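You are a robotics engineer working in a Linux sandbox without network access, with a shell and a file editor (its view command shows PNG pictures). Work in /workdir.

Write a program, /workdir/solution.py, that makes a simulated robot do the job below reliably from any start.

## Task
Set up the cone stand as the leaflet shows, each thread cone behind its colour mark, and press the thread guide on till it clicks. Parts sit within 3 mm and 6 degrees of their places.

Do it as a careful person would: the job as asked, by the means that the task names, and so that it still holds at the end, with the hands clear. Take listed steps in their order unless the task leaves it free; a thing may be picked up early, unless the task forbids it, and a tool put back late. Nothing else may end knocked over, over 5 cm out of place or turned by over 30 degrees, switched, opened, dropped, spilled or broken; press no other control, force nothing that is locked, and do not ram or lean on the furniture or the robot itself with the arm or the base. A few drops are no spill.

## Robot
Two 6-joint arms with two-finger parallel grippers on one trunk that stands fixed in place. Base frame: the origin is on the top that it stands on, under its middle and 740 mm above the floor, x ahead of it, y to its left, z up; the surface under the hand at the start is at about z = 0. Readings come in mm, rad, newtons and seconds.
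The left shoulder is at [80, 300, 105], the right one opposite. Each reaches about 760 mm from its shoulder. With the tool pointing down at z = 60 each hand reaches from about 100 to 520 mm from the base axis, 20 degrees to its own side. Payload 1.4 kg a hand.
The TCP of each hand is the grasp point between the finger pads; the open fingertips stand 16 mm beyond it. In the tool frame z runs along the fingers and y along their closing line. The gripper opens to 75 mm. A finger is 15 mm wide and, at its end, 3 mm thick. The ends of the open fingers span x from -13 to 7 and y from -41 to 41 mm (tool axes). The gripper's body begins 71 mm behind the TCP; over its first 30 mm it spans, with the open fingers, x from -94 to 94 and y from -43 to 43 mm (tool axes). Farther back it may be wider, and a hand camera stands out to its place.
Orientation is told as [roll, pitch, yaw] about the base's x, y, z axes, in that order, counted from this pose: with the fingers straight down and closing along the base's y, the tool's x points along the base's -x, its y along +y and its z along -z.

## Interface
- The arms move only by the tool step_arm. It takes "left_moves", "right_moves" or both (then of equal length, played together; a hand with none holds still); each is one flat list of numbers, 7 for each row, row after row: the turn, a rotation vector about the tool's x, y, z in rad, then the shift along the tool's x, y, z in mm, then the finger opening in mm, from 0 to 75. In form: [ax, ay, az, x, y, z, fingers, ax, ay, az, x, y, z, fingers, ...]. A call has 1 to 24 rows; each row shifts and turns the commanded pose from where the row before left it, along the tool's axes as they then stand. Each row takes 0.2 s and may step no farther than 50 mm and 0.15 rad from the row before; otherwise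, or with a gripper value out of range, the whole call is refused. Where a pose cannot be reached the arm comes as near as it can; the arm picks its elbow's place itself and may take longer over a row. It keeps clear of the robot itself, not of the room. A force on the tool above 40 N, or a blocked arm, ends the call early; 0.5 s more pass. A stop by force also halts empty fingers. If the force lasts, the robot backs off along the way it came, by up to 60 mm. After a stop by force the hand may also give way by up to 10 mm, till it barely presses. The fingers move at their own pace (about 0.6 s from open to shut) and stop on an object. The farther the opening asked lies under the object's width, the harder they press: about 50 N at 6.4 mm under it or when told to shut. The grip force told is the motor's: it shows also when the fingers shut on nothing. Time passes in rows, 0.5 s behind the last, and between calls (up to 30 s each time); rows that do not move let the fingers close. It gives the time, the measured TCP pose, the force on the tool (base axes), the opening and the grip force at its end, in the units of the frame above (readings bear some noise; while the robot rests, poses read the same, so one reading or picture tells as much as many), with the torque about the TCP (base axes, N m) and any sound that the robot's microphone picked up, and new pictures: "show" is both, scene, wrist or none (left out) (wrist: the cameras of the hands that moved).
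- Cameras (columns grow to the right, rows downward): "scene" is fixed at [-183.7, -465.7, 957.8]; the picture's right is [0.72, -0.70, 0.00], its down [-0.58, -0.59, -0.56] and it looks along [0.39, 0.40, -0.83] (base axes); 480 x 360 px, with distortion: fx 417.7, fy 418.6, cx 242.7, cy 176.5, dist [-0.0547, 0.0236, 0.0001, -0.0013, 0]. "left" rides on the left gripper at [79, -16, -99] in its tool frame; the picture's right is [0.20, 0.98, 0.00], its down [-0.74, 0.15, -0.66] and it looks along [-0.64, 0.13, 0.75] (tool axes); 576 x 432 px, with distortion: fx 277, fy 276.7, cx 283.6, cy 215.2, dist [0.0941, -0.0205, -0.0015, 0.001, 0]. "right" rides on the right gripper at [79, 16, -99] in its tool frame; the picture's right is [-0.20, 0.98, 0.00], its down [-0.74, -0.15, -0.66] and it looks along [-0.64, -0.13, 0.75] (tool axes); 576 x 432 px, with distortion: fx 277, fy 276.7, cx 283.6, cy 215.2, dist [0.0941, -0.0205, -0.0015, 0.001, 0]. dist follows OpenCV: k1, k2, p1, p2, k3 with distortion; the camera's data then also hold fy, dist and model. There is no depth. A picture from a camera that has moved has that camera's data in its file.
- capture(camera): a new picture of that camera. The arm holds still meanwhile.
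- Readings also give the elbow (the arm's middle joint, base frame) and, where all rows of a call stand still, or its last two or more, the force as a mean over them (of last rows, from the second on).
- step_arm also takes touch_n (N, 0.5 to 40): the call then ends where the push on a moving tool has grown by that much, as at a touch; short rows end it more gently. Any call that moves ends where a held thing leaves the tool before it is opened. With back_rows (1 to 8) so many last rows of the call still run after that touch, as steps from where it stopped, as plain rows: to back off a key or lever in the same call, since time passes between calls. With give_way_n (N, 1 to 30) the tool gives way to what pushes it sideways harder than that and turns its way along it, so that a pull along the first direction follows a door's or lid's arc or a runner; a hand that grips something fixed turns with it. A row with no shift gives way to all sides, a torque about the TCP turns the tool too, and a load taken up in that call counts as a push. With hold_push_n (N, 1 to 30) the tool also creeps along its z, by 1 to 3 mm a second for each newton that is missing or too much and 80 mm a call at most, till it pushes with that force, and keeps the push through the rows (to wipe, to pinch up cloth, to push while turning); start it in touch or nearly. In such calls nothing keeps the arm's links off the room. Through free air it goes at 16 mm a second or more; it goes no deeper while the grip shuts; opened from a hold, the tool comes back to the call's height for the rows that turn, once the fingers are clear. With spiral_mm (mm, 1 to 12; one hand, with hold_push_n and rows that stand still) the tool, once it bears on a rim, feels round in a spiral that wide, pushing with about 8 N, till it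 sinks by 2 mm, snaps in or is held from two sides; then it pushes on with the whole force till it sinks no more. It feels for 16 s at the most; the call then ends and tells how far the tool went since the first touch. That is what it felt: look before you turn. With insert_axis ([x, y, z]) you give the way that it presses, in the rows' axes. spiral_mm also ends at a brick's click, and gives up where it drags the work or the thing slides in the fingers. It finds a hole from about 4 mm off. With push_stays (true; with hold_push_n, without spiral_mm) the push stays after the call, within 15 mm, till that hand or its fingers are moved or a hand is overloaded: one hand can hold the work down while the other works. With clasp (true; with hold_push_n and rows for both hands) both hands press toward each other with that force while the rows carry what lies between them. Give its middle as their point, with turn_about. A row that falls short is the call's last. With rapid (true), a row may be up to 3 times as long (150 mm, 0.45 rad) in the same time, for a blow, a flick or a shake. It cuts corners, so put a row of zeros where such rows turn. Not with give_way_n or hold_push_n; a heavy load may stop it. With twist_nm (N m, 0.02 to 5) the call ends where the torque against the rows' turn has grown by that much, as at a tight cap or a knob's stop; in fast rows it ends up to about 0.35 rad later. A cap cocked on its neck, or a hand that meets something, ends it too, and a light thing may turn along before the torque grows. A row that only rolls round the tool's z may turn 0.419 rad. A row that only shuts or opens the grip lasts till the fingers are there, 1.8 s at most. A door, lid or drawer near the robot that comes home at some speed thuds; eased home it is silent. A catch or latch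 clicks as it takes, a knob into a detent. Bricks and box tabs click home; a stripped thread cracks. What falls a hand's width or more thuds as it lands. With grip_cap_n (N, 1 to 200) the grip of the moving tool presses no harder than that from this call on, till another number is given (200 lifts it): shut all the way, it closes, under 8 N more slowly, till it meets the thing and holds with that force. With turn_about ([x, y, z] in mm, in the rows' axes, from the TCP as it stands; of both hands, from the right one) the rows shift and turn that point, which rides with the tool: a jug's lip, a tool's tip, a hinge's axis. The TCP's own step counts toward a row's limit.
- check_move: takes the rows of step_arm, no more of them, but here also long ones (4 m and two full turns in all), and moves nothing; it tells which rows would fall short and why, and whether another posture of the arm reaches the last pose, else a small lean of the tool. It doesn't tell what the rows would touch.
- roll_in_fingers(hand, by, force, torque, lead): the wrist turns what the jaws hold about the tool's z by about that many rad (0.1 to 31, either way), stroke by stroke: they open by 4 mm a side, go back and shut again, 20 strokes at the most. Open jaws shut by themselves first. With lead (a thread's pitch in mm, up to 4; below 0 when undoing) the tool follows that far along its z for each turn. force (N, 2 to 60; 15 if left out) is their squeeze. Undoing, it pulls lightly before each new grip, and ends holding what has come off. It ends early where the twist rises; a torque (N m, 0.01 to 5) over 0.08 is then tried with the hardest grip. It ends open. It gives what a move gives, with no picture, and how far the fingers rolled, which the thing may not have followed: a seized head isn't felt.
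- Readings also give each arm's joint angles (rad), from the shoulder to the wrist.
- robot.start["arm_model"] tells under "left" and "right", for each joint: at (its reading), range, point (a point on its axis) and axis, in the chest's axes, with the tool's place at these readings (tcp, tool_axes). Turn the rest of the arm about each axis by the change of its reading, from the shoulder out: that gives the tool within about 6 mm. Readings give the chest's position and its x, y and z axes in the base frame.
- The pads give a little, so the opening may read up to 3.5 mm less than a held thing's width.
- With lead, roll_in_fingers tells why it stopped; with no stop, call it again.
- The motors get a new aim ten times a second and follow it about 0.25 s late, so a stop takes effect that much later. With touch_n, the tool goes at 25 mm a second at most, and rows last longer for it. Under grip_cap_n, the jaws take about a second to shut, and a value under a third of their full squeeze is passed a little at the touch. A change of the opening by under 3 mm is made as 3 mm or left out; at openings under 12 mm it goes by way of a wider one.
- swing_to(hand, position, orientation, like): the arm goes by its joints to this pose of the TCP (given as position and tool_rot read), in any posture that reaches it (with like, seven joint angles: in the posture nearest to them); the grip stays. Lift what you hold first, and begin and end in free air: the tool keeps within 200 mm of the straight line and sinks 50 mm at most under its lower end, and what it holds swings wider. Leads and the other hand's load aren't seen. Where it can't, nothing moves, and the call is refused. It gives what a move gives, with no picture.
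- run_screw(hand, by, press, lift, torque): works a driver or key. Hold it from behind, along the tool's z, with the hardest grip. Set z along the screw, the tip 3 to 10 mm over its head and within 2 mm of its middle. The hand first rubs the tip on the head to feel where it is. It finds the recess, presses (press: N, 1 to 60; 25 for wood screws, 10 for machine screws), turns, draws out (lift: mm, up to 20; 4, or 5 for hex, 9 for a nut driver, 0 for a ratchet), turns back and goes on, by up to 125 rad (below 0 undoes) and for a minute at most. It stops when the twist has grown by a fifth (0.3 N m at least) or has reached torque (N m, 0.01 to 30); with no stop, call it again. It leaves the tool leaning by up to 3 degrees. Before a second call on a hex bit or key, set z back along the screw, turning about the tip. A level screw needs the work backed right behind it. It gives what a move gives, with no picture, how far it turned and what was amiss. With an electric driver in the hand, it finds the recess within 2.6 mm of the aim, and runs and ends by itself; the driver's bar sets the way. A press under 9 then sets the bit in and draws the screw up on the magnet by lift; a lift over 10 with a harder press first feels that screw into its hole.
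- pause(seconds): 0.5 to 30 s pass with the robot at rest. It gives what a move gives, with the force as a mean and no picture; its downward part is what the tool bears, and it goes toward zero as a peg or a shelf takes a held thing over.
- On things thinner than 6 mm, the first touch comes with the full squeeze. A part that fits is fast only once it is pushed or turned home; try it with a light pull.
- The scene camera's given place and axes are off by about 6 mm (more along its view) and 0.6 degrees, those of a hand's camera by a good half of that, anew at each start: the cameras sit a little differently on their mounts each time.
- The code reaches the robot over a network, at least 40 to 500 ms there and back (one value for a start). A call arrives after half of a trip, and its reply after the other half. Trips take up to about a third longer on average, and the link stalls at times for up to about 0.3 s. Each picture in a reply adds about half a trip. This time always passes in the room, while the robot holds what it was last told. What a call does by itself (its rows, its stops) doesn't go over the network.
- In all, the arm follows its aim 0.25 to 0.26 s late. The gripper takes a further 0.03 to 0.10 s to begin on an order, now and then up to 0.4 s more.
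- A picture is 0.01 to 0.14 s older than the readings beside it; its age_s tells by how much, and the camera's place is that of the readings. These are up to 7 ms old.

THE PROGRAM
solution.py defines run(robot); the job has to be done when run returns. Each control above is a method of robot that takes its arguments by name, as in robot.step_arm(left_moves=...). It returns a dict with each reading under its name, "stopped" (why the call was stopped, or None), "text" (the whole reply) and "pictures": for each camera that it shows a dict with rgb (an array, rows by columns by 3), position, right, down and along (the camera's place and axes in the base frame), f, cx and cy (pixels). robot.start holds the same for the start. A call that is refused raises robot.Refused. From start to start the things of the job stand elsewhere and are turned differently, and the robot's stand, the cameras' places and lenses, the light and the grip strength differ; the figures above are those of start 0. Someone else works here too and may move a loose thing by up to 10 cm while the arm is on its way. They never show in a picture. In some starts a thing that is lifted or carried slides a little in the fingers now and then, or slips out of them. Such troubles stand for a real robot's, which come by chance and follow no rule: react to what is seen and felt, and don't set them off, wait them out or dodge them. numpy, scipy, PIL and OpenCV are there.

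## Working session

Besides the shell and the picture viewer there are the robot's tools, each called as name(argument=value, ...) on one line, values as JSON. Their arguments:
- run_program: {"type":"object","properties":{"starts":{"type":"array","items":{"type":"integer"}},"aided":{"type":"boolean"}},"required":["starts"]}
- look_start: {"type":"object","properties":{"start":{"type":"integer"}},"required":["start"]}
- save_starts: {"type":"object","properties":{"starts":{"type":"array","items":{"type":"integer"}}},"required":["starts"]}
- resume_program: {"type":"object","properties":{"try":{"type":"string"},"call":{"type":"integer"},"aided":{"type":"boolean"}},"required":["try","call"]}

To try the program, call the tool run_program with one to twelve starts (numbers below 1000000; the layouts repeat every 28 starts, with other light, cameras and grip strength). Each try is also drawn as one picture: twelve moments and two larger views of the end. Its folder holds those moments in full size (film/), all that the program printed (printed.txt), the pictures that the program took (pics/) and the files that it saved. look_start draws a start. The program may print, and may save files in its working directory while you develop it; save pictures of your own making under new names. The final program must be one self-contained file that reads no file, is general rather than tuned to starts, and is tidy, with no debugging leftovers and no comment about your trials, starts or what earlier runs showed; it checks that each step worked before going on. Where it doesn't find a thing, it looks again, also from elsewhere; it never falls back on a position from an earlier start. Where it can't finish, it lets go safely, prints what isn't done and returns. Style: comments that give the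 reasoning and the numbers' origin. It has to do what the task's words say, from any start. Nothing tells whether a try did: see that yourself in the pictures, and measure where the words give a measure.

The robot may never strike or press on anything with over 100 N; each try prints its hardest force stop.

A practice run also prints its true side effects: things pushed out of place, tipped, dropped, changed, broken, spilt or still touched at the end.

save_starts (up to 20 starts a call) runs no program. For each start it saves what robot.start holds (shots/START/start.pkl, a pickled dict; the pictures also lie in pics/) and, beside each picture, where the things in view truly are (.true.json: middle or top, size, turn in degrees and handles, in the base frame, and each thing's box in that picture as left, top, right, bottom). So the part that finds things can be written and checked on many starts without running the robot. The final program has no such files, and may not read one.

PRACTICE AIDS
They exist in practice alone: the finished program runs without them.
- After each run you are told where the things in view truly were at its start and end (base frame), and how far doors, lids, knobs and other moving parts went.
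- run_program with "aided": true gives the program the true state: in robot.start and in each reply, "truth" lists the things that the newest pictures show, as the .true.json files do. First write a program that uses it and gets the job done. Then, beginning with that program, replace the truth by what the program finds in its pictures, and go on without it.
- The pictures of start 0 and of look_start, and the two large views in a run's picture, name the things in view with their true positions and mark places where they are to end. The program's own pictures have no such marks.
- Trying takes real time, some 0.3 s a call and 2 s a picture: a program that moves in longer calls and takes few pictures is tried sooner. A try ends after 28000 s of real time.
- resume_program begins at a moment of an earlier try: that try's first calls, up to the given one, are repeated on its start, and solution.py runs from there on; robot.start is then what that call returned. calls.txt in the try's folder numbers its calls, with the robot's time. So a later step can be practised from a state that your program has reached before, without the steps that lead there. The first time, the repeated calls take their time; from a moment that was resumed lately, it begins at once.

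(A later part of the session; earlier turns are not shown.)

run_program(starts=[140,142,143,144,145,146,147,149,150,151,153,154], aided=true)

```text
start 140: the program ran to its end; ended at 1106 s after 379 calls; force stops 0; side effects: none; picture: runs/028_start140/film.png
truly, at the start (base frame, mm): cone stand base middle [183.0, -70.0, 42.0], turned -91.0 degrees; flat mast middle [319.0, 193.0, 106.0], turned -91.0 degrees; felt pad middle [168.0, 347.0, 19.0], turned -91.0 degrees; cone holder middle [243.0, 270.0, 29.0], turned -91.0 degrees; yellow thread cone middle [282.0, -340.0, 61.0], turned -70.0 degrees; felt pad middle [167.0, 271.0, 19.0], turned -91.0 degrees; cone holder middle [273.0, 202.0, 29.0], turned -118.0 degrees; green thread cone middle [225.0, -463.0, 61.0], turned -70.0 degrees; felt pad middle [167.0, 195.0, 19.0], turned -91.0 degrees; cone holder middle [369.0, 348.0, 26.0], turned -47.0 degrees; red thread cone middle [315.0, -430.0, 61.0], turned -70.0 degrees; felt pad middle [244.0, 346.0, 19.0], turned -91.0 degrees; cone holder middle [367.0, 283.0, 26.0], turned -97.0 degrees; blue thread cone middle [192.0, -373.0, 61.0], turned -70.0 degrees; thread guide middle [285.0, -15.0, 22.0], turned 83.0 degrees; pad and holder board middle [243.0, 270.0, 17.0], turned -91.0 degrees
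truly, at the end (base frame, mm): cone stand base middle [183.0, -70.0, 42.0], turned -91.0 degrees; flat mast middle [310.0, -14.0, 33.0], turned -72.0 degrees; felt pad middle [168.0, 348.0, 19.0], turned -91.0 degrees; yellow thread cone middle [282.0, -340.0, 61.0], turned -70.0 degrees; felt pad middle [183.0, -16.0, 16.0], turned 178.0 degrees; cone holder middle [272.0, 203.0, 29.0], turned -118.0 degrees; green thread cone middle [184.0, -16.0, 73.0], turned 39.0 degrees; felt pad middle [166.0, 196.0, 19.0], turned -91.0 degrees; cone holder middle [369.0, 348.0, 26.0], turned -48.0 degrees; red thread cone middle [315.0, -430.0, 61.0], turned -70.0 degrees; felt pad middle [244.0, 347.0, 19.0], turned -91.0 degrees; cone holder middle [367.0, 284.0, 26.0], turned -98.0 degrees; blue thread cone middle [192.0, -373.0, 61.0], turned -70.0 degrees; thread guide middle [284.0, -15.0, 22.0], turned 83.0 degrees; guide rest middle [314.0, 4.0, 14.0], turned -109.0 degrees; pad and holder board middle [243.0, 271.0, 17.0], turned -91.0 degrees

start 142: the program ran to its end; ended at 1247 s after 439 calls; force stops 0; side effects: none; picture: runs/028_start142/film.png
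truly, at the start (base frame, mm): cone stand base middle [295.0, -176.0, 42.0], turned -87.0 degrees; flat mast middle [421.0, 87.0, 106.0], turned -93.0 degrees; felt pad middle [277.0, 246.0, 19.0], turned -93.0 degrees; cone holder middle [349.0, 166.0, 29.0], turned -93.0 degrees; yellow thread cone middle [392.0, -438.0, 61.0], turned -98.0 degrees; felt pad middle [273.0, 170.0, 19.0], turned -93.0 degrees; cone holder middle [381.0, 109.0, 29.0], turned -66.0 degrees; green thread cone middle [284.0, -520.0, 61.0], turned -98.0 degrees; felt pad middle [269.0, 94.0, 19.0], turned -93.0 degrees; cone holder middle [476.0, 282.0, 26.0], turned 105.0 degrees; red thread cone middle [379.0, -533.0, 61.0], turned -98.0 degrees; felt pad middle [353.0, 242.0, 19.0], turned -93.0 degrees; cone holder middle [452.0, 154.0, 29.0], turned 147.0 degrees; blue thread cone middle [297.0, -425.0, 61.0], turned -98.0 degrees; thread guide middle [429.0, -129.0, 22.0], turned -88.0 degrees; pad and holder board middle [349.0, 166.0, 17.0], turned -93.0 degrees
truly, at the end (base frame, mm): cone stand base middle [295.0, -176.0, 42.0], turned -87.0 degrees; flat mast middle [422.0, 32.0, 14.0], turned -93.0 degrees; felt pad middle [277.0, 246.0, 19.0], turned -93.0 degrees; yellow thread cone middle [392.0, -438.0, 61.0], turned -98.0 degrees; felt pad middle [273.0, 170.0, 19.0], turned -93.0 degrees; cone holder middle [382.0, 110.0, 29.0], turned -65.0 degrees; green thread cone middle [294.0, -121.0, 73.0], turned -13.0 degrees; felt pad middle [292.0, -122.0, 16.0], turned -102.0 degrees; cone holder middle [477.0, 283.0, 25.0], turned 105.0 degrees; red thread cone middle [379.0, -533.0, 61.0], turned -98.0 degrees; felt pad middle [353.0, 243.0, 19.0], turned -93.0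 degrees; cone holder middle [453.0, 154.0, 29.0], turned 147.0 degrees; blue thread cone middle [297.0, -425.0, 61.0], turned -98.0 degrees; thread guide middle [427.0, -128.0, 22.0], turned -100.0 degrees; thread cone board middle [338.0, -479.0, 12.0], turned -98.0 degrees; guide rest middle [427.0, -128.0, 14.0], turned -96.0 degrees

start 143: the program ran to its end; ended at 814 s after 390 calls; force stops 0; side effects: none; picture: runs/028_start143/film.png
truly, at the start (base frame, mm): cone stand base middle [285.0, -120.0, 42.0], turned -85.0 degrees; flat mast middle [412.0, 147.0, 106.0], turned -90.0 degrees; felt pad middle [261.0, 300.0, 19.0], turned -90.0 degrees; cone holder middle [334.0, 201.0, 29.0], turned 92.0 degrees; yellow thread cone middle [431.0, -419.0, 61.0], turned -102.0 degrees; felt pad middle [261.0, 224.0, 19.0], turned -90.0 degrees; cone holder middle [336.0, 148.0, 29.0], turned -90.0 degrees; green thread cone middle [316.0, -492.0, 61.0], turned -102.0 degrees; felt pad middle [260.0, 148.0, 19.0], turned -90.0 degrees; cone holder middle [441.0, 328.0, 29.0], turned 139.0 degrees; red thread cone middle [410.0, -512.0, 61.0], turned -102.0 degrees; felt pad middle [337.0, 300.0, 19.0], turned -90.0 degrees; cone holder middle [436.0, 187.0, 29.0], turned 169.0 degrees; blue thread cone middle [337.0, -398.0, 61.0], turned -102.0 degrees; thread guide middle [410.0, -69.0, 22.0], turned -88.0 degrees; thread cone board middle [373.0, -455.0, 12.0], turned -102.0 degrees
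truly, at the end (base frame, mm): cone stand base middle [285.0, -120.0, 42.0], turned -85.0 degrees; flat mast middle [285.0, -120.0, 110.0], turned -85.0 degrees; felt pad middle [290.0, -174.0, 16.0], turned 171.0 degrees; yellow thread cone middle [431.0, -419.0, 61.0], turned -102.0 degrees; felt pad middle [281.0, -66.0, 16.0], turned -130.0 degrees; green thread cone middle [282.0, -67.0, 73.0], turned -10.0 degrees; felt pad middle [260.0, 149.0, 19.0], turned -90.0 degrees; cone holder middle [440.0, 328.0, 29.0], turned 139.0 degrees; red thread cone middle [291.0, -173.0, 73.0], turned -35.0 degrees; felt pad middle [337.0, 300.0, 19.0], turned -90.0 degrees; cone holder middle [435.0, 187.0, 29.0], turned 169.0 degrees; blue thread cone middle [337.0, -398.0, 61.0], turned -102.0 degrees; thread guide middle [285.0, -120.0, 204.0], turned -85.0 degrees; thread cone board middle [373.0, -455.0, 12.0], turned -102.0 degrees; folded teal t-shirt middle [306.0, 676.0, 30.0], turned -89.0 degrees; folded teal t-shirt middle [312.0, 681.0, 10.0], turned -91.0 degrees
Done.

start 144: the program ran to its end; ended at 803 s after 341 calls; force stops 0; side effects: cone mast is still touched; picture: runs/028_start144/film.png
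truly, at the start (base frame, mm): cone stand base middle [279.0, -157.0, 42.0], turned -89.0 degrees; flat mast middle [420.0, 94.0, 106.0], turned -90.0 degrees; felt pad middle [269.0, 246.0, 19.0], turned -90.0 degrees; cone holder middle [345.0, 170.0, 29.0], turned -90.0 degrees; yellow thread cone middle [372.0, -419.0, 61.0], turned -69.0 degrees; felt pad middle [269.0, 170.0, 19.0], turned -90.0 degrees; cone holder middle [375.0, 80.0, 29.0], turned 28.0 degrees; green thread cone middle [316.0, -543.0, 61.0], turned -69.0 degrees; felt pad middle [268.0, 94.0, 19.0], turned -90.0 degrees; cone holder middle [438.0, 257.0, 29.0], turned -6.0 degrees; red thread cone middle [406.0, -509.0, 61.0], turned -69.0 degrees; felt pad middle [345.0, 246.0, 19.0], turned -90.0 degrees; cone holder middle [438.0, 156.0, 29.0], turned 16.0 degrees; blue thread cone middle [279.0, -453.0, 61.0], turned -67.0 degrees; thread guide middle [398.0, -95.0, 21.0], turned -109.0 degrees; thread cone board middle [344.0, -481.0, 12.0], turned -69.0 degrees
truly, at the end (base frame, mm): cone stand base middle [279.0, -157.0, 42.0], turned -89.0 degrees; flat mast middle [231.0, 9.0, 48.0], turned -105.0 degrees; felt pad middle [278.0, -25.0, 16.0], turned -113.0 degrees; yellow thread cone middle [279.0, -25.0, 73.0], turned 2.0 degrees; felt pad middle [268.0, 170.0, 19.0], turned -90.0 degrees; cone holder middle [375.0, 80.0, 29.0], turned 28.0 degrees; green thread cone middle [316.0, -543.0, 61.0], turned -69.0 degrees; felt pad middle [268.0, 94.0, 19.0], turned -90.0 degrees; red thread cone middle [406.0, -509.0, 61.0], turned -69.0 degrees; felt pad middle [345.0, 246.0, 19.0], turned -90.0 degrees; blue thread cone middle [280.0, -449.0, 61.0], turned -69.0 degrees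; thread guide middle [398.0, -95.0, 21.0], turned -109.0 degrees; guide rest middle [413.0, -148.0, 14.0], turned -91.0 degrees; thread cone board middle [344.0, -481.0, 12.0], turned -69.0 degrees; pad and holder board middle [344.0, 170.0, 17.0], turned -90.0 degrees; cone stand leaflet middle [591.0, -110.0, 133.0], turned -93.0 degrees

start 145: the program ran to its end; ended at 1167 s after 391 calls; force stops 0; side effects: none; picture: runs/028_start145/film.png
truly, at the start (base frame, mm): cone stand base middle [287.0, -84.0, 42.0], turned -94.0 degrees; flat mast middle [425.0, 149.0, 106.0], turned -90.0 degrees; felt pad middle [273.0, 301.0, 19.0], turned -90.0 degrees; cone holder middle [349.0, 225.0, 29.0], turned -90.0 degrees; yellow thread cone middle [409.0, -386.0, 61.0], turned -114.0 degrees; felt pad middle [273.0, 225.0, 19.0], turned -90.0 degrees; cone holder middle [349.0, 149.0, 29.0], turned -90.0 degrees; green thread cone middle [283.0, -435.0, 61.0], turned -114.0 degrees; felt pad middle [273.0, 149.0, 19.0], turned -90.0 degrees; cone holder middle [458.0, 352.0, 25.0], turned -96.0 degrees; red thread cone middle [370.0, -474.0, 61.0], turned -114.0 degrees; felt pad middle [349.0, 301.0, 19.0], turned -90.0 degrees; cone holder middle [403.0, 195.0, 29.0], turned 87.0 degrees; blue thread cone middle [321.0, -347.0, 61.0], turned -114.0 degrees; thread guide middle [403.0, -81.0, 22.0], turned -82.0 degrees; pad and holder board middle [349.0, 225.0, 17.0], turned -90.0 degrees
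truly, at the end (base frame, mm): cone stand base middle [287.0, -84.0, 42.0], turned -94.0 degrees; flat mast middle [312.0, 110.0, 7.0], turned -90.0 degrees; felt pad middle [274.0, 303.0, 19.0], turned -90.0 degrees; cone holder middle [350.0, 228.0, 29.0], turned -90.0 degrees; yellow thread cone middle [409.0, -386.0, 61.0], turned -114.0 degrees; felt pad middle [274.0, 227.0, 19.0], turned -90.0 degrees; green thread cone middle [283.0, -435.0, 61.0], turned -114.0 degrees; felt pad middle [279.0, -216.0, 16.0], turned -152.0 degrees; cone holder middle [459.0, 358.0, 25.0], turned -96.0 degrees; red thread cone middle [370.0, -474.0, 61.0], turned -114.0 degrees; felt pad middle [350.0, 304.0, 19.0], turned -90.0 degrees; cone holder middle [405.0, 197.0, 29.0], turned 87.0 degrees; blue thread cone middle [279.0, -218.0, 73.0], turned -74.0 degrees; thread guide middle [403.0, -81.0, 22.0], turned -82.0 degrees; guide rest middle [421.0, -75.0, 14.0], turned -90.0 degrees; folded teal t-shirt middle [306.0, 676.0, 30.0], turned -89.0 degrees

start 146: the program ran to its end; ended at 1731 s after 613 calls; force stops 0; side effects: none; picture: runs/028_start146/film.png
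truly, at the start (base frame, mm): cone stand base middle [242.0, -161.0, 42.0], turned -90.0 degrees; flat mast middle [368.0, 139.0, 106.0], turned -81.0 degrees; felt pad middle [193.0, 263.0, 19.0], turned -81.0 degrees; cone holder middle [280.0, 201.0, 29.0], turned -81.0 degrees; yellow thread cone middle [371.0, -481.0, 61.0], turned 173.0 degrees; felt pad middle [205.0, 188.0, 19.0], turned -81.0 degrees; cone holder middle [293.0, 126.0, 29.0], turned -81.0 degrees; green thread cone middle [236.0, -528.0, 61.0], turned -100.0 degrees; felt pad middle [218.0, 114.0, 19.0], turned -81.0 degrees; cone holder middle [421.0, 294.0, 21.0], turned -101.0 degrees; red thread cone middle [330.0, -545.0, 61.0], turned -100.0 degrees; felt pad middle [268.0, 276.0, 19.0], turned -81.0 degrees; cone holder middle [355.0, 214.0, 29.0], turned -81.0 degrees; blue thread cone middle [253.0, -433.0, 61.0], turned -100.0 degrees; thread guide middle [339.0, -189.0, 10.0], turned 92.0 degrees; guide rest middle [388.0, -191.0, 14.0], turned -97.0 degrees
truly, at the end (base frame, mm): cone stand base middle [242.0, -161.0, 42.0], turned -90.0 degrees; flat mast middle [368.0, 139.0, 106.0], turned -81.0 degrees; felt pad middle [242.0, -215.0, 16.0], turned 150.0 degrees; cone holder middle [145.0, -179.0, 16.0], turned 92.0 degrees; yellow thread cone middle [371.0, -481.0, 61.0], turned 173.0 degrees; felt pad middle [205.0, 189.0, 19.0], turned -81.0 degrees; cone holder middle [293.0, 126.0, 29.0], turned -81.0 degrees; green thread cone middle [236.0, -528.0, 61.0], turned -100.0 degrees; felt pad middle [218.0, 114.0, 19.0], turned -81.0 degrees; cone holder middle [421.0, 294.0, 21.0], turned -101.0 degrees; red thread cone middle [330.0, -545.0, 61.0], turned -100.0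 degrees; felt pad middle [268.0, 276.0, 19.0], turned -81.0 degrees; cone holder middle [355.0, 214.0, 29.0], turned -81.0 degrees; blue thread cone middle [253.0, -433.0, 61.0], turned -100.0 degrees; thread guide middle [339.0, -190.0, 10.0], turned 92.0 degrees; guide rest middle [388.0, -191.0, 14.0], turned -97.0 degrees

start 147: the program ran to its end; ended at 1950 s after 694 calls; force stops 0; side effects: none; picture: runs/028_start147/film.png
truly, at the start (base frame, mm): cone stand base middle [287.0, -188.0, 42.0], turned -96.0 degrees; flat mast middle [406.0, 50.0, 106.0], turned -91.0 degrees; felt pad middle [257.0, 204.0, 19.0], turned -91.0 degrees; cone holder middle [332.0, 127.0, 29.0], turned -91.0 degrees; yellow thread cone middle [391.0, -518.0, 61.0], turned -103.0 degrees; felt pad middle [256.0, 128.0, 19.0], turned -91.0 degrees; cone holder middle [330.0, 51.0, 29.0], turned -91.0 degrees; green thread cone middle [277.0, -591.0, 61.0], turned -103.0 degrees; felt pad middle [254.0, 52.0, 19.0], turned -91.0 degrees; cone holder middle [462.0, 223.0, 25.0], turned -64.0 degrees; red thread cone middle [370.0, -612.0, 61.0], turned -103.0 degrees; felt pad middle [333.0, 203.0, 19.0], turned -91.0 degrees; cone holder middle [385.0, 98.0, 29.0], turned -164.0 degrees; blue thread cone middle [298.0, -497.0, 61.0], turned -103.0 degrees; thread guide middle [434.0, -195.0, 20.0], turned -113.0 degrees; guide rest middle [420.0, -250.0, 14.0], turned -99.0 degrees
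truly, at the end (base frame, mm): cone stand base middle [287.0, -188.0, 42.0], turned -96.0 degrees; flat mast middle [335.0, 13.0, 18.0], turned 83.0 degrees; felt pad middle [266.0, 207.0, 19.0], turned -93.0 degrees; cone holder middle [338.0, 128.0, 29.0], turned -65.0 degrees; yellow thread cone middle [391.0, -518.0, 61.0], turned -103.0 degrees; felt pad middle [262.0, 131.0, 19.0], turned -93.0 degrees; green thread cone middle [293.0, -132.0, 73.0], turned -46.0 degrees; felt pad middle [292.0, -133.0, 16.0], turned -110.0 degrees; cone holder middle [474.0, 220.0, 25.0], turned -61.0 degrees; red thread cone middle [370.0, -612.0, 61.0], turned -103.0 degrees; felt pad middle [342.0, 202.0, 19.0], turned -96.0 degrees; cone holder middle [391.0, 95.0, 29.0], turned -166.0 degrees; blue thread cone middle [298.0, -497.0, 61.0], turned -103.0 degrees; thread guide middle [434.0, -195.0, 20.0], turned -113.0 degrees; pad and holder board middle [338.0, 127.0, 17.0], turned -93.0 degrees; thread cone board middle [334.0, -554.0, 12.0], turned -103.0 degrees

start 149: the program ran to its end; ended at 1983 s after 777 calls; force stops 0; side effects: none; picture: runs/028_start149/film.png
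truly, at the start (base frame, mm): cone stand base middle [286.0, -127.0, 42.0], turned -91.0 degrees; flat mast middle [425.0, 99.0, 106.0], turned -90.0 degrees; felt pad middle [273.0, 251.0, 19.0], turned -90.0 degrees; cone holder middle [349.0, 175.0, 29.0], turned -90.0 degrees; yellow thread cone middle [413.0, -418.0, 61.0], turned -109.0 degrees; felt pad middle [273.0, 175.0, 19.0], turned -90.0 degrees; cone holder middle [375.0, 70.0, 29.0], turned -77.0 degrees; green thread cone middle [291.0, -476.0, 61.0], turned -109.0 degrees; felt pad middle [273.0, 99.0, 19.0], turned -90.0 degrees; cone holder middle [438.0, 316.0, 16.0], turned -175.0 degrees; red thread cone middle [381.0, -508.0, 61.0], turned -109.0 degrees; felt pad middle [349.0, 251.0, 19.0], turned -90.0 degrees; cone holder middle [425.0, 175.0, 29.0], turned -90.0 degrees; blue thread cone middle [323.0, -386.0, 61.0], turned -109.0 degrees; thread guide middle [434.0, -110.0, 22.0], turned -93.0 degrees; thread cone board middle [352.0, -447.0, 12.0], turned -109.0 degrees
truly, at the end (base frame, mm): cone stand base middle [286.0, -127.0, 42.0], turned -91.0 degrees; flat mast middle [286.0, -127.0, 110.0], turned -91.0 degrees; felt pad middle [274.0, 250.0, 19.0], turned -90.0 degrees; yellow thread cone middle [413.0, -418.0, 61.0], turned -109.0 degrees; felt pad middle [287.0, -73.0, 16.0], turned -121.0 degrees; cone holder middle [375.0, 69.0, 29.0], turned -78.0 degrees; green thread cone middle [288.0, -73.0, 73.0], turned 83.0 degrees; felt pad middle [286.0, -181.0, 16.0], turned -135.0 degrees; red thread cone middle [286.0, -182.0, 73.0], turned -73.0 degrees; felt pad middle [350.0, 250.0, 19.0], turned -90.0 degrees; cone holder middle [425.0, 173.0, 29.0], turned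 -90.0 degrees; blue thread cone middle [323.0, -386.0, 61.0], turned -109.0 degrees; thread guide middle [286.0, -127.0, 204.0], turned -91.0 degrees; thread cone board middle [352.0, -447.0, 12.0], turned -109.0 degrees; folded teal t-shirt middle [306.0, 626.0, 30.0], turned -89.0 degrees; folded teal t-shirt middle [312.0, 631.0, 10.0], turned -91.0 degrees
Done.

start 150: the program ran to its end; ended at 1060 s after 473 calls; force stops 0; side effects: none; picture: runs/028_start150/film.png
truly, at the start (base frame, mm): cone stand base middle [307.0, -148.0, 42.0], turned 85.0 degrees; flat mast middle [421.0, 111.0, 106.0], turned -84.0 degrees; felt pad middle [254.0, 247.0, 19.0], turned -84.0 degrees; cone holder middle [337.0, 179.0, 29.0], turned -84.0 degrees; yellow thread cone middle [403.0, -455.0, 61.0], turned -81.0 degrees; felt pad middle [262.0, 171.0, 19.0], turned -84.0 degrees; cone holder middle [345.0, 103.0, 29.0], turned -84.0 degrees; cone holder middle [458.0, 272.0, 25.0], turned -15.0 degrees; red thread cone middle [418.0, -550.0, 61.0], turned -81.0 degrees; felt pad middle [329.0, 255.0, 19.0], turned -84.0 degrees; cone holder middle [465.0, 179.0, 25.0], turned 59.0 degrees; blue thread cone middle [308.0, -470.0, 61.0], turned -81.0 degrees; thread guide middle [434.0, -176.0, 22.0], turned 90.0 degrees; pad and holder board middle [337.0, 179.0, 17.0], turned -84.0 degrees; guide rest middle [414.0, -150.0, 14.0], turned -90.0 degrees; thread cone board middle [363.0, -510.0, 12.0], turned -81.0 degrees
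truly, at the end (base frame, mm): cone stand base middle [307.0, -148.0, 42.0], turned 85.0 degrees; flat mast middle [307.0, -148.0, 110.0], turned -95.0 degrees; felt pad middle [294.0, -279.0, 16.0], turned -168.0 degrees; yellow thread cone middle [294.0, -279.0, 73.0], turned -42.0 degrees; green thread cone middle [303.0, -200.0, 73.0], turned -11.0 degrees; red thread cone middle [312.0, -93.0, 73.0], turned -7.0 degrees; felt pad middle [328.0, 255.0, 19.0], turned -84.0 degrees; cone holder middle [465.0, 179.0, 25.0], turned 59.0 degrees; blue thread cone middle [308.0, -470.0, 61.0], turned -81.0 degrees; thread guide middle [307.0, -148.0, 204.0], turned 84.0 degrees; thread cone board middle [363.0, -510.0, 12.0], turned -81.0 degrees; folded teal t-shirt middle [306.0, 626.0, 30.0], turned -89.0 degrees; folded teal t-shirt middle [312.0, 631.0, 10.0], turned -91.0 degrees; pad and holder board middle [336.0, 180.0, 17.0], turned -84.0 degrees
Done.

start 151: the program ran to its end; ended at 2078 s after 642 calls; force stops 0; side effects: none; picture: runs/028_start151/film.png
truly, at the start (base frame, mm): cone stand base middle [243.0, -169.0, 42.0], turned -87.0 degrees; flat mast middle [365.0, 105.0, 106.0], turned -86.0 degrees; felt pad middle [204.0, 247.0, 19.0], turned -86.0 degrees; cone holder middle [285.0, 176.0, 29.0], turned -86.0 degrees; yellow thread cone middle [359.0, -440.0, 61.0], turned -96.0 degrees; felt pad middle [209.0, 171.0, 19.0], turned -86.0 degrees; cone holder middle [312.0, 52.0, 26.0], turned -89.0 degrees; green thread cone middle [253.0, -525.0, 61.0], turned -96.0 degrees; felt pad middle [214.0, 95.0, 19.0], turned -86.0 degrees; cone holder middle [413.0, 158.0, 25.0], turned 40.0 degrees; felt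 pad middle [280.0, 252.0, 19.0], turned -86.0 degrees; cone holder middle [347.0, 157.0, 29.0], turned -68.0 degrees; thread guide middle [326.0, -141.0, 10.0], turned 91.0 degrees; guide rest middle [379.0, -165.0, 14.0], turned -91.0 degrees; pad and holder board middle [285.0, 176.0, 17.0], turned -86.0 degrees; cone stand leaflet middle [576.0, -184.0, 133.0], turned -87.0 degrees
truly, at the end (base frame, mm): cone stand base middle [243.0, -169.0, 42.0], turned -87.0 degrees; flat mast middle [365.0, 105.0, 106.0], turned -86.0 degrees; felt pad middle [247.0, -223.0, 16.0], turned -120.0 degrees; cone holder middle [114.0, -149.0, 16.0], turned -97.0 degrees; yellow thread cone middle [359.0, -440.0, 61.0], turned -96.0 degrees; felt pad middle [240.0, -116.0, 16.0], turned -117.0 degrees; cone holder middle [312.0, 52.0, 26.0], turned -89.0 degrees; green thread cone middle [253.0, -525.0, 61.0], turned -96.0 degrees; felt pad middle [213.0, 95.0, 19.0], turned -86.0 degrees; cone holder middle [414.0, 158.0, 25.0], turned 40.0 degrees; red thread cone middle [349.0, -535.0, 61.0], turned -96.0 degrees; felt pad middle [279.0, 252.0, 19.0], turned -86.0 degrees; cone holder middle [347.0, 157.0, 29.0], turned -68.0 degrees; blue thread cone middle [264.0, -429.0, 61.0], turned -96.0 degrees; thread guide middle [322.0, -141.0, 10.0], turned 88.0 degrees; folded teal t-shirt middle [256.0, 626.0, 30.0], turned -89.0 degrees

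start 153: the program ran to its end; ended at 1073 s after 411 calls; force stops 0; side effects: cone mast is still touched; picture: runs/028_start153/film.png
truly, at the start (base frame, mm): cone stand base middle [230.0, -203.0, 42.0], turned -94.0 degrees; flat mast middle [374.0, 60.0, 106.0], turned -88.0 degrees; felt pad middle [216.0, 206.0, 19.0], turned -88.0 degrees; cone holder middle [422.0, 69.0, 26.0], turned 11.0 degrees; yellow thread cone middle [327.0, -473.0, 61.0], turned -100.0 degrees; felt pad middle [219.0, 130.0, 19.0], turned -88.0 degrees; cone holder middle [326.0, 40.0, 29.0], turned -171.0 degrees; green thread cone middle [217.0, -552.0, 61.0], turned -100.0 degrees; felt pad middle [222.0, 55.0, 19.0], turned -88.0 degrees; cone holder middle [368.0, 212.0, 29.0], turned -88.0 degrees; red thread cone middle [311.0, -568.0, 61.0], turned -100.0 degrees; felt pad middle [292.0, 209.0, 19.0], turned -88.0 degrees; cone holder middle [419.0, 136.0, 26.0], turned 168.0 degrees; blue thread cone middle [233.0, -457.0, 61.0], turned -100.0 degrees; thread guide middle [380.0, -169.0, 22.0], turned -87.0 degrees; cone stand leaflet middle [552.0, -217.0, 133.0], turned -88.0 degrees
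truly, at the end (base frame, mm): cone stand base middle [229.0, -203.0, 42.0], turned -94.0 degrees; flat mast middle [235.0, -178.0, 108.0], turned -94.0 degrees; felt pad middle [226.0, -256.0, 16.0], turned -93.0 degrees; cone holder middle [422.0, 69.0, 26.0], turned 11.0 degrees; yellow thread cone middle [327.0, -473.0, 61.0], turned -100.0 degrees; felt pad middle [219.0, 130.0, 19.0], turned -88.0 degrees; green thread cone middle [217.0, -552.0, 61.0], turned -100.0 degrees; felt pad middle [222.0, 54.0, 19.0], turned -88.0 degrees; cone holder middle [368.0, 212.0, 29.0], turned -88.0 degrees; red thread cone middle [226.0, -256.0, 73.0], turned -52.0 degrees; cone holder middle [419.0, 136.0, 26.0], turned 168.0 degrees; blue thread cone middle [233.0, -457.0, 61.0], turned -100.0 degrees; thread guide middle [380.0, -169.0, 22.0], turned -87.0 degrees; guide rest middle [380.0, -169.0, 14.0], turned -87.0 degrees; thread cone board middle [272.0, -513.0, 12.0], turned -100.0 degrees; cone stand leaflet middle [552.0, -217.0, 133.0], turned -88.0 degrees

start 154: the program ran to its end; ended at 2667 s after 882 calls; force stops 0; side effects: none; picture: runs/028_start154/film.png
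truly, at the start (base frame, mm): cone stand base middle [304.0, -148.0, 42.0], turned -84.0 degrees; flat mast middle [416.0, 111.0, 106.0], turned -85.0 degrees; felt pad middle [252.0, 250.0, 19.0], turned -85.0 degrees; cone holder middle [334.0, 180.0, 29.0], turned -85.0 degrees; yellow thread cone middle [383.0, -474.0, 61.0], turned -106.0 degrees; felt pad middle [259.0, 174.0, 19.0], turned -85.0 degrees; cone holder middle [364.0, 119.0, 29.0], turned -41.0 degrees; green thread cone middle [265.0, -541.0, 61.0], turned -106.0 degrees; cone holder middle [404.0, 263.0, 29.0], turned -85.0 degrees; red thread cone middle [358.0, -567.0, 61.0], turned -106.0 degrees; felt pad middle [328.0, 256.0, 19.0], turned -85.0 degrees; cone holder middle [456.0, 187.0, 27.0], turned 5.0 degrees; blue thread cone middle [291.0, -449.0, 61.0], turned -106.0 degrees; thread guide middle [430.0, -102.0, 22.0], turned -90.0 degrees; pad and holder board middle [334.0, 180.0, 17.0], turned -85.0 degrees; guide rest middle [430.0, -102.0, 14.0], turned -90.0 degrees
truly, at the end (base frame, mm): cone stand base middle [304.0, -148.0, 42.0], turned -84.0 degrees; flat mast middle [472.0, -68.0, 109.0], turned -117.0 degrees; felt pad middle [289.0, -16.0, 16.0], turned -164.0 degrees; cone holder middle [112.0, 161.0, 16.0], turned -80.0 degrees; yellow thread cone middle [383.0, -474.0, 61.0], turned -106.0 degrees; felt pad middle [362.0, 76.0, 39.0], turned -118.0 degrees; cone holder middle [438.0, -45.0, 36.0], turned -69.0 degrees; green thread cone middle [265.0, -541.0, 61.0], turned -106.0 degrees; felt pad middle [327.0, 8.0, 39.0], turned -120.0 degrees; cone holder middle [531.0, 74.0, 33.0], turned -114.0 degrees; red thread cone middle [358.0, -567.0, 61.0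], turned -106.0 degrees; felt pad middle [463.0, 109.0, 31.0], turned -116.0 degrees; cone holder middle [732.0, 125.0, 16.0], turned -176.0 degrees; blue thread cone middle [291.0, -449.0, 61.0], turned -106.0 degrees; thread guide middle [434.0, -139.0, 22.0], turned -122.0 degrees; pad and holder board middle [428.0, 42.0, 29.0], turned -117.0 degrees
```

```bash
cd /workdir; ls runs | grep 028; wc -l src/*.py; for s in 154 146 151; do echo "== $s"; grep '^!!\|^real\|limit\|GONE\|NOT\|Error\|NO ROUTE\|DRILL\|DROP\|GIVEN' runs/028_start$s/dev.log | cut -c1-160 | uniq -c; done
```

```text
028_start140
028_start142
028_start143
028_start144
028_start145
028_start146
028_start147
028_start149
028_start150
028_start151
028_start153
028_start154
   167 src/a_geometry.py
   297 src/b_arm.py
   301 src/c_vision.py
   232 src/d_things.py
   275 src/e_plans.py
   393 src/f_seeing.py
   340 src/g_job.py
  2005 total
== 154
      1 DRILL 10 {'drop': ['holder', 'cone', 'guide']}
      1 DROP holder at [322.  58. 139.]
      1 !! #113 Setback: drill
      1 !! #154 Setback: no clear way for the left hand
      1 !! #179 Setback: the fingers met something before the cone holder
      1 !! #212 Setback: the fingers met something before the cone holder
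      1 !! #248 Setback: the fingers met something before the cone holder
      1   GONE mast [415. 106.   9.] mast [414.2 104.3   6.6] y-86.1 l0.2 s0.47 n38
      1   GONE pad tray [333. 177.  -1.] pad tray [334.9 176.9  -1.4] y-85.9 l0.1 s0.33 n96
      1   GONE felt pad [264.  98.  12.] felt pad [264.3  96.4  10.9] y-86.1 l0.5 s0.36 n51
      1   GONE cone holder [364. 114.   6.] cone holder [363.5 117.    9.1] y-0.0 l1.0 s0.35 n42
      1   GONE pad tray [333. 177.  -1.] pad tray [334.9 177.   -1.3] y-85.9 l0.1 s0.30 n96
      1   GONE felt pad [266.  93.  11.] felt pad [265.2  94.8  10. ] y0.0 l0.4 s0.39 n54
      1   GONE pad tray [333. 177.  -1.] pad tray [334.9 176.9  -1.4] y-85.9 l0.2 s0.27 n91
      1 !! #395 Setback: the fingers met something before the cone holder
      1   GONE pad tray [333. 177.  -1.] pad tray [332.2 172.6  -1.3] y-91.8 l0.1 s0.08 n18
      1   GONE felt pad [263. 164.   9.] felt pad [258.  167.2  10.1] y-86.2 l4.8 s0.12 n4
      1 !! #429 Setback: the fingers met something before the cone holder
      1 !! #465 Setback: the fingers met something before the cone holder
      1 !! #490 Setback: no clear way for the left hand
      1 !! #525 Setback: the fingers met something before the cone holder
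      1 !! #561 Setback: the fingers met something before the cone holder
      1 !! #597 Setback: the fingers met something before the cone holder
      1   GONE felt pad [329. 256.  11.] felt pad [331.4 261.1  15.2] y-85.9 l4.7 s0.09 n3
      1   GONE cone holder [405. 258.   8.] cone holder [404.1 253.8   4.2] y-0.2 l6.0 s0.15 n14
      1   GONE cone holder [448. 182.   7.] cone holder [448.9 184.5   6.6] y-1.5 l14.7 s0.15 n19
      1 !! #659 Setback: the fingers met something before the cone holder
      1   GONE pad tray [392. 113.  -2.] pad tray [392.3  83.7  -1.9] y-123.8 l0.2 s0.17 n17
      1   GONE guide rest [ 427. -108.   -2.] guide rest [433.9 -92.6  -1.9] y93.0 l0.2 s0.18 n12
      1   GONE leaflet [ 491. -147.    4.] leaflet [ 494.3 -153.7    4.5] y-3.3 l0.0 s0.28 n30
      1   GONE thread guide [ 428. -109.    7.] thread guide [ 427.  -123.1    1.4] y79.8 l6.4 s0.31 n51
      1   GONE felt pad [289.  81.  12.] felt pad [295.1  84.   15.6] y0.5 l9.7 s0.16 n9
      1   GONE felt pad [325. 146.  11.] felt pad [321.9 146.8   9.8] y-0.0 l0.6 s0.05 n2
      1   GONE pad tray [392. 113.  -2.] pad tray [393.3 114.6  -1.9] y-116.2 l0.1 s0.08 n23
      1   GONE cone holder [495. 145.   8.] cone holder [494.2 135.    5.5] y0.3 l17.2 s0.14 n12
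      1   GONE felt pad [428. 180.  11.] felt pad [423.8 181.   11.2] y0.4 l5.9 s0.06 n9
      1   GONE cone holder [525.  95.   3.] cone holder [528.7  95.4   3.5] y0.4 l13.2 s0.23 n30
      1   GONE cone holder [382.  45.   8.] cone holder [378.3  43.6  11.7] y-0.3 l8.2 s0.06 n7
      1   GONE pad tray [432.  47.  -0.] pad tray [431.7  45.5  -0.1] y-121.0 l0.5 s0.45 n116
      1   GONE blue thread cone [ 279. -447.   12.] blue thread cone [ 278.4 -455.8    9. ] y-14.7 l3.2 s0.45 n81
      1   GONE felt pad [323.  23.  34.] felt pad [322.6  20.4  30.7] y0.1 l6.3 s0.31 n47
      1   GONE pad tray [432.  47.  -0.] pad tray [431.6  45.6  -0. ] y-121.1 l0.6 s0.46 n120
      1 !! #816 Setback: the fingers met something before the cone holder
      1   GONE pad tray [432.  47.  -0.] pad tray [430.8  35.5   0.6] y-118.0 l0.4 s0.46 n51
      1   GONE mast [323.   1.   8.] mast [323.   -3.4  12.5] y-177.1 l86.7 s0.50 n126
      1 limit reached
      1 real 3001 s cpu 434 s calls 882
== 146
      1 DRILL 11 {'code': "GUIDE.grips=[g for g in GUIDE.grips if g.cost==2.5]\npw=job.post_watcher\njob.post_watcher=lambda arm,seat,*a:False if seat.kind.name.split()
      1 DROP holder at [320. -12. 217.]
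      1 !! #113 Setback: drill
      1 !! #166 Setback: the cone holder is not where it was
      1   GONE cone holder [ 132. -181.   34.] cone holder [ 131.6 -180.1   26.6] y176.9 l92.8 s0.14 n15
      1 !! #200 Setback: the fingers met something before the cone holder
      1 !! #231 Setback: the fingers met something before the cone holder
      1 !! #268 Setback: the fingers met something before the cone holder
      1 !! #305 Setback: the fingers met something before the cone holder
      1 !! #340 Setback: the fingers met something before the cone holder
      1 !! #374 Setback: the fingers met something before the cone holder
      1 !! #409 Setback: the fingers met something before the cone holder
      1 !! #445 Setback: the fingers met something before the cone holder
      1 !! #475 Setback: the cone holder is not where it was
      1 !! #511 Setback: the fingers met something before the cone holder
      1 !! #545 Setback: the fingers met something before the cone holder
      1 !! #577 Setback: the fingers met something before the cone holder
      1 !! #613 Setback: the fingers met something before the cone holder
      1 limit reached
      1 real 1877 s cpu 136 s calls 613
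== 151
      1 DRILL 6 {'drop': ['holder', 'cone', 'mast'], 'spindles': [1, 2]}
      1 DROP holder at [ 299. -109.  203.]
      1 !! #153 Setback: drill
      1 !! #181 Setback: the cone holder is not where it was
      1 !! #206 Setback: the cone holder is not where it was
      1   GONE cone holder [299. -71.  18.] cone holder [310.4 -40.2   5.6] y-106.3 l66.1 s0.48 n41
      1 !! #236 Setback: the cone holder is not where it was
      1   GONE cone holder [300. -76.  19.] cone holder [311.4 -38.4   7.1] y-104.7 l71.1 s0.47 n43
      1 !! #302 Setback: the fingers did not shut on the cone holder
      1 !! #334 Setback: the fingers did not shut on the cone holder
      1 !! #363 Setback: the cone holder is not where it was
      1 !! #415 Setback: the fingers met something before the cone holder
      1 !! #450 Setback: the fingers met something before the cone holder
      1 !! #483 Setback: the fingers met something before the cone holder
      1 !! #515 Setback: the fingers met something before the cone holder
      1 !! #549 Setback: the fingers met something before the cone holder
      1 !! #581 Setback: the fingers met something before the cone holder
      1 !! #613 Setback: the fingers met something before the cone holder
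      1 !! #642 Setback: the fingers met something before the cone holder
      1 limit reached
      1 real 2202 s cpu 182 s calls 642
```

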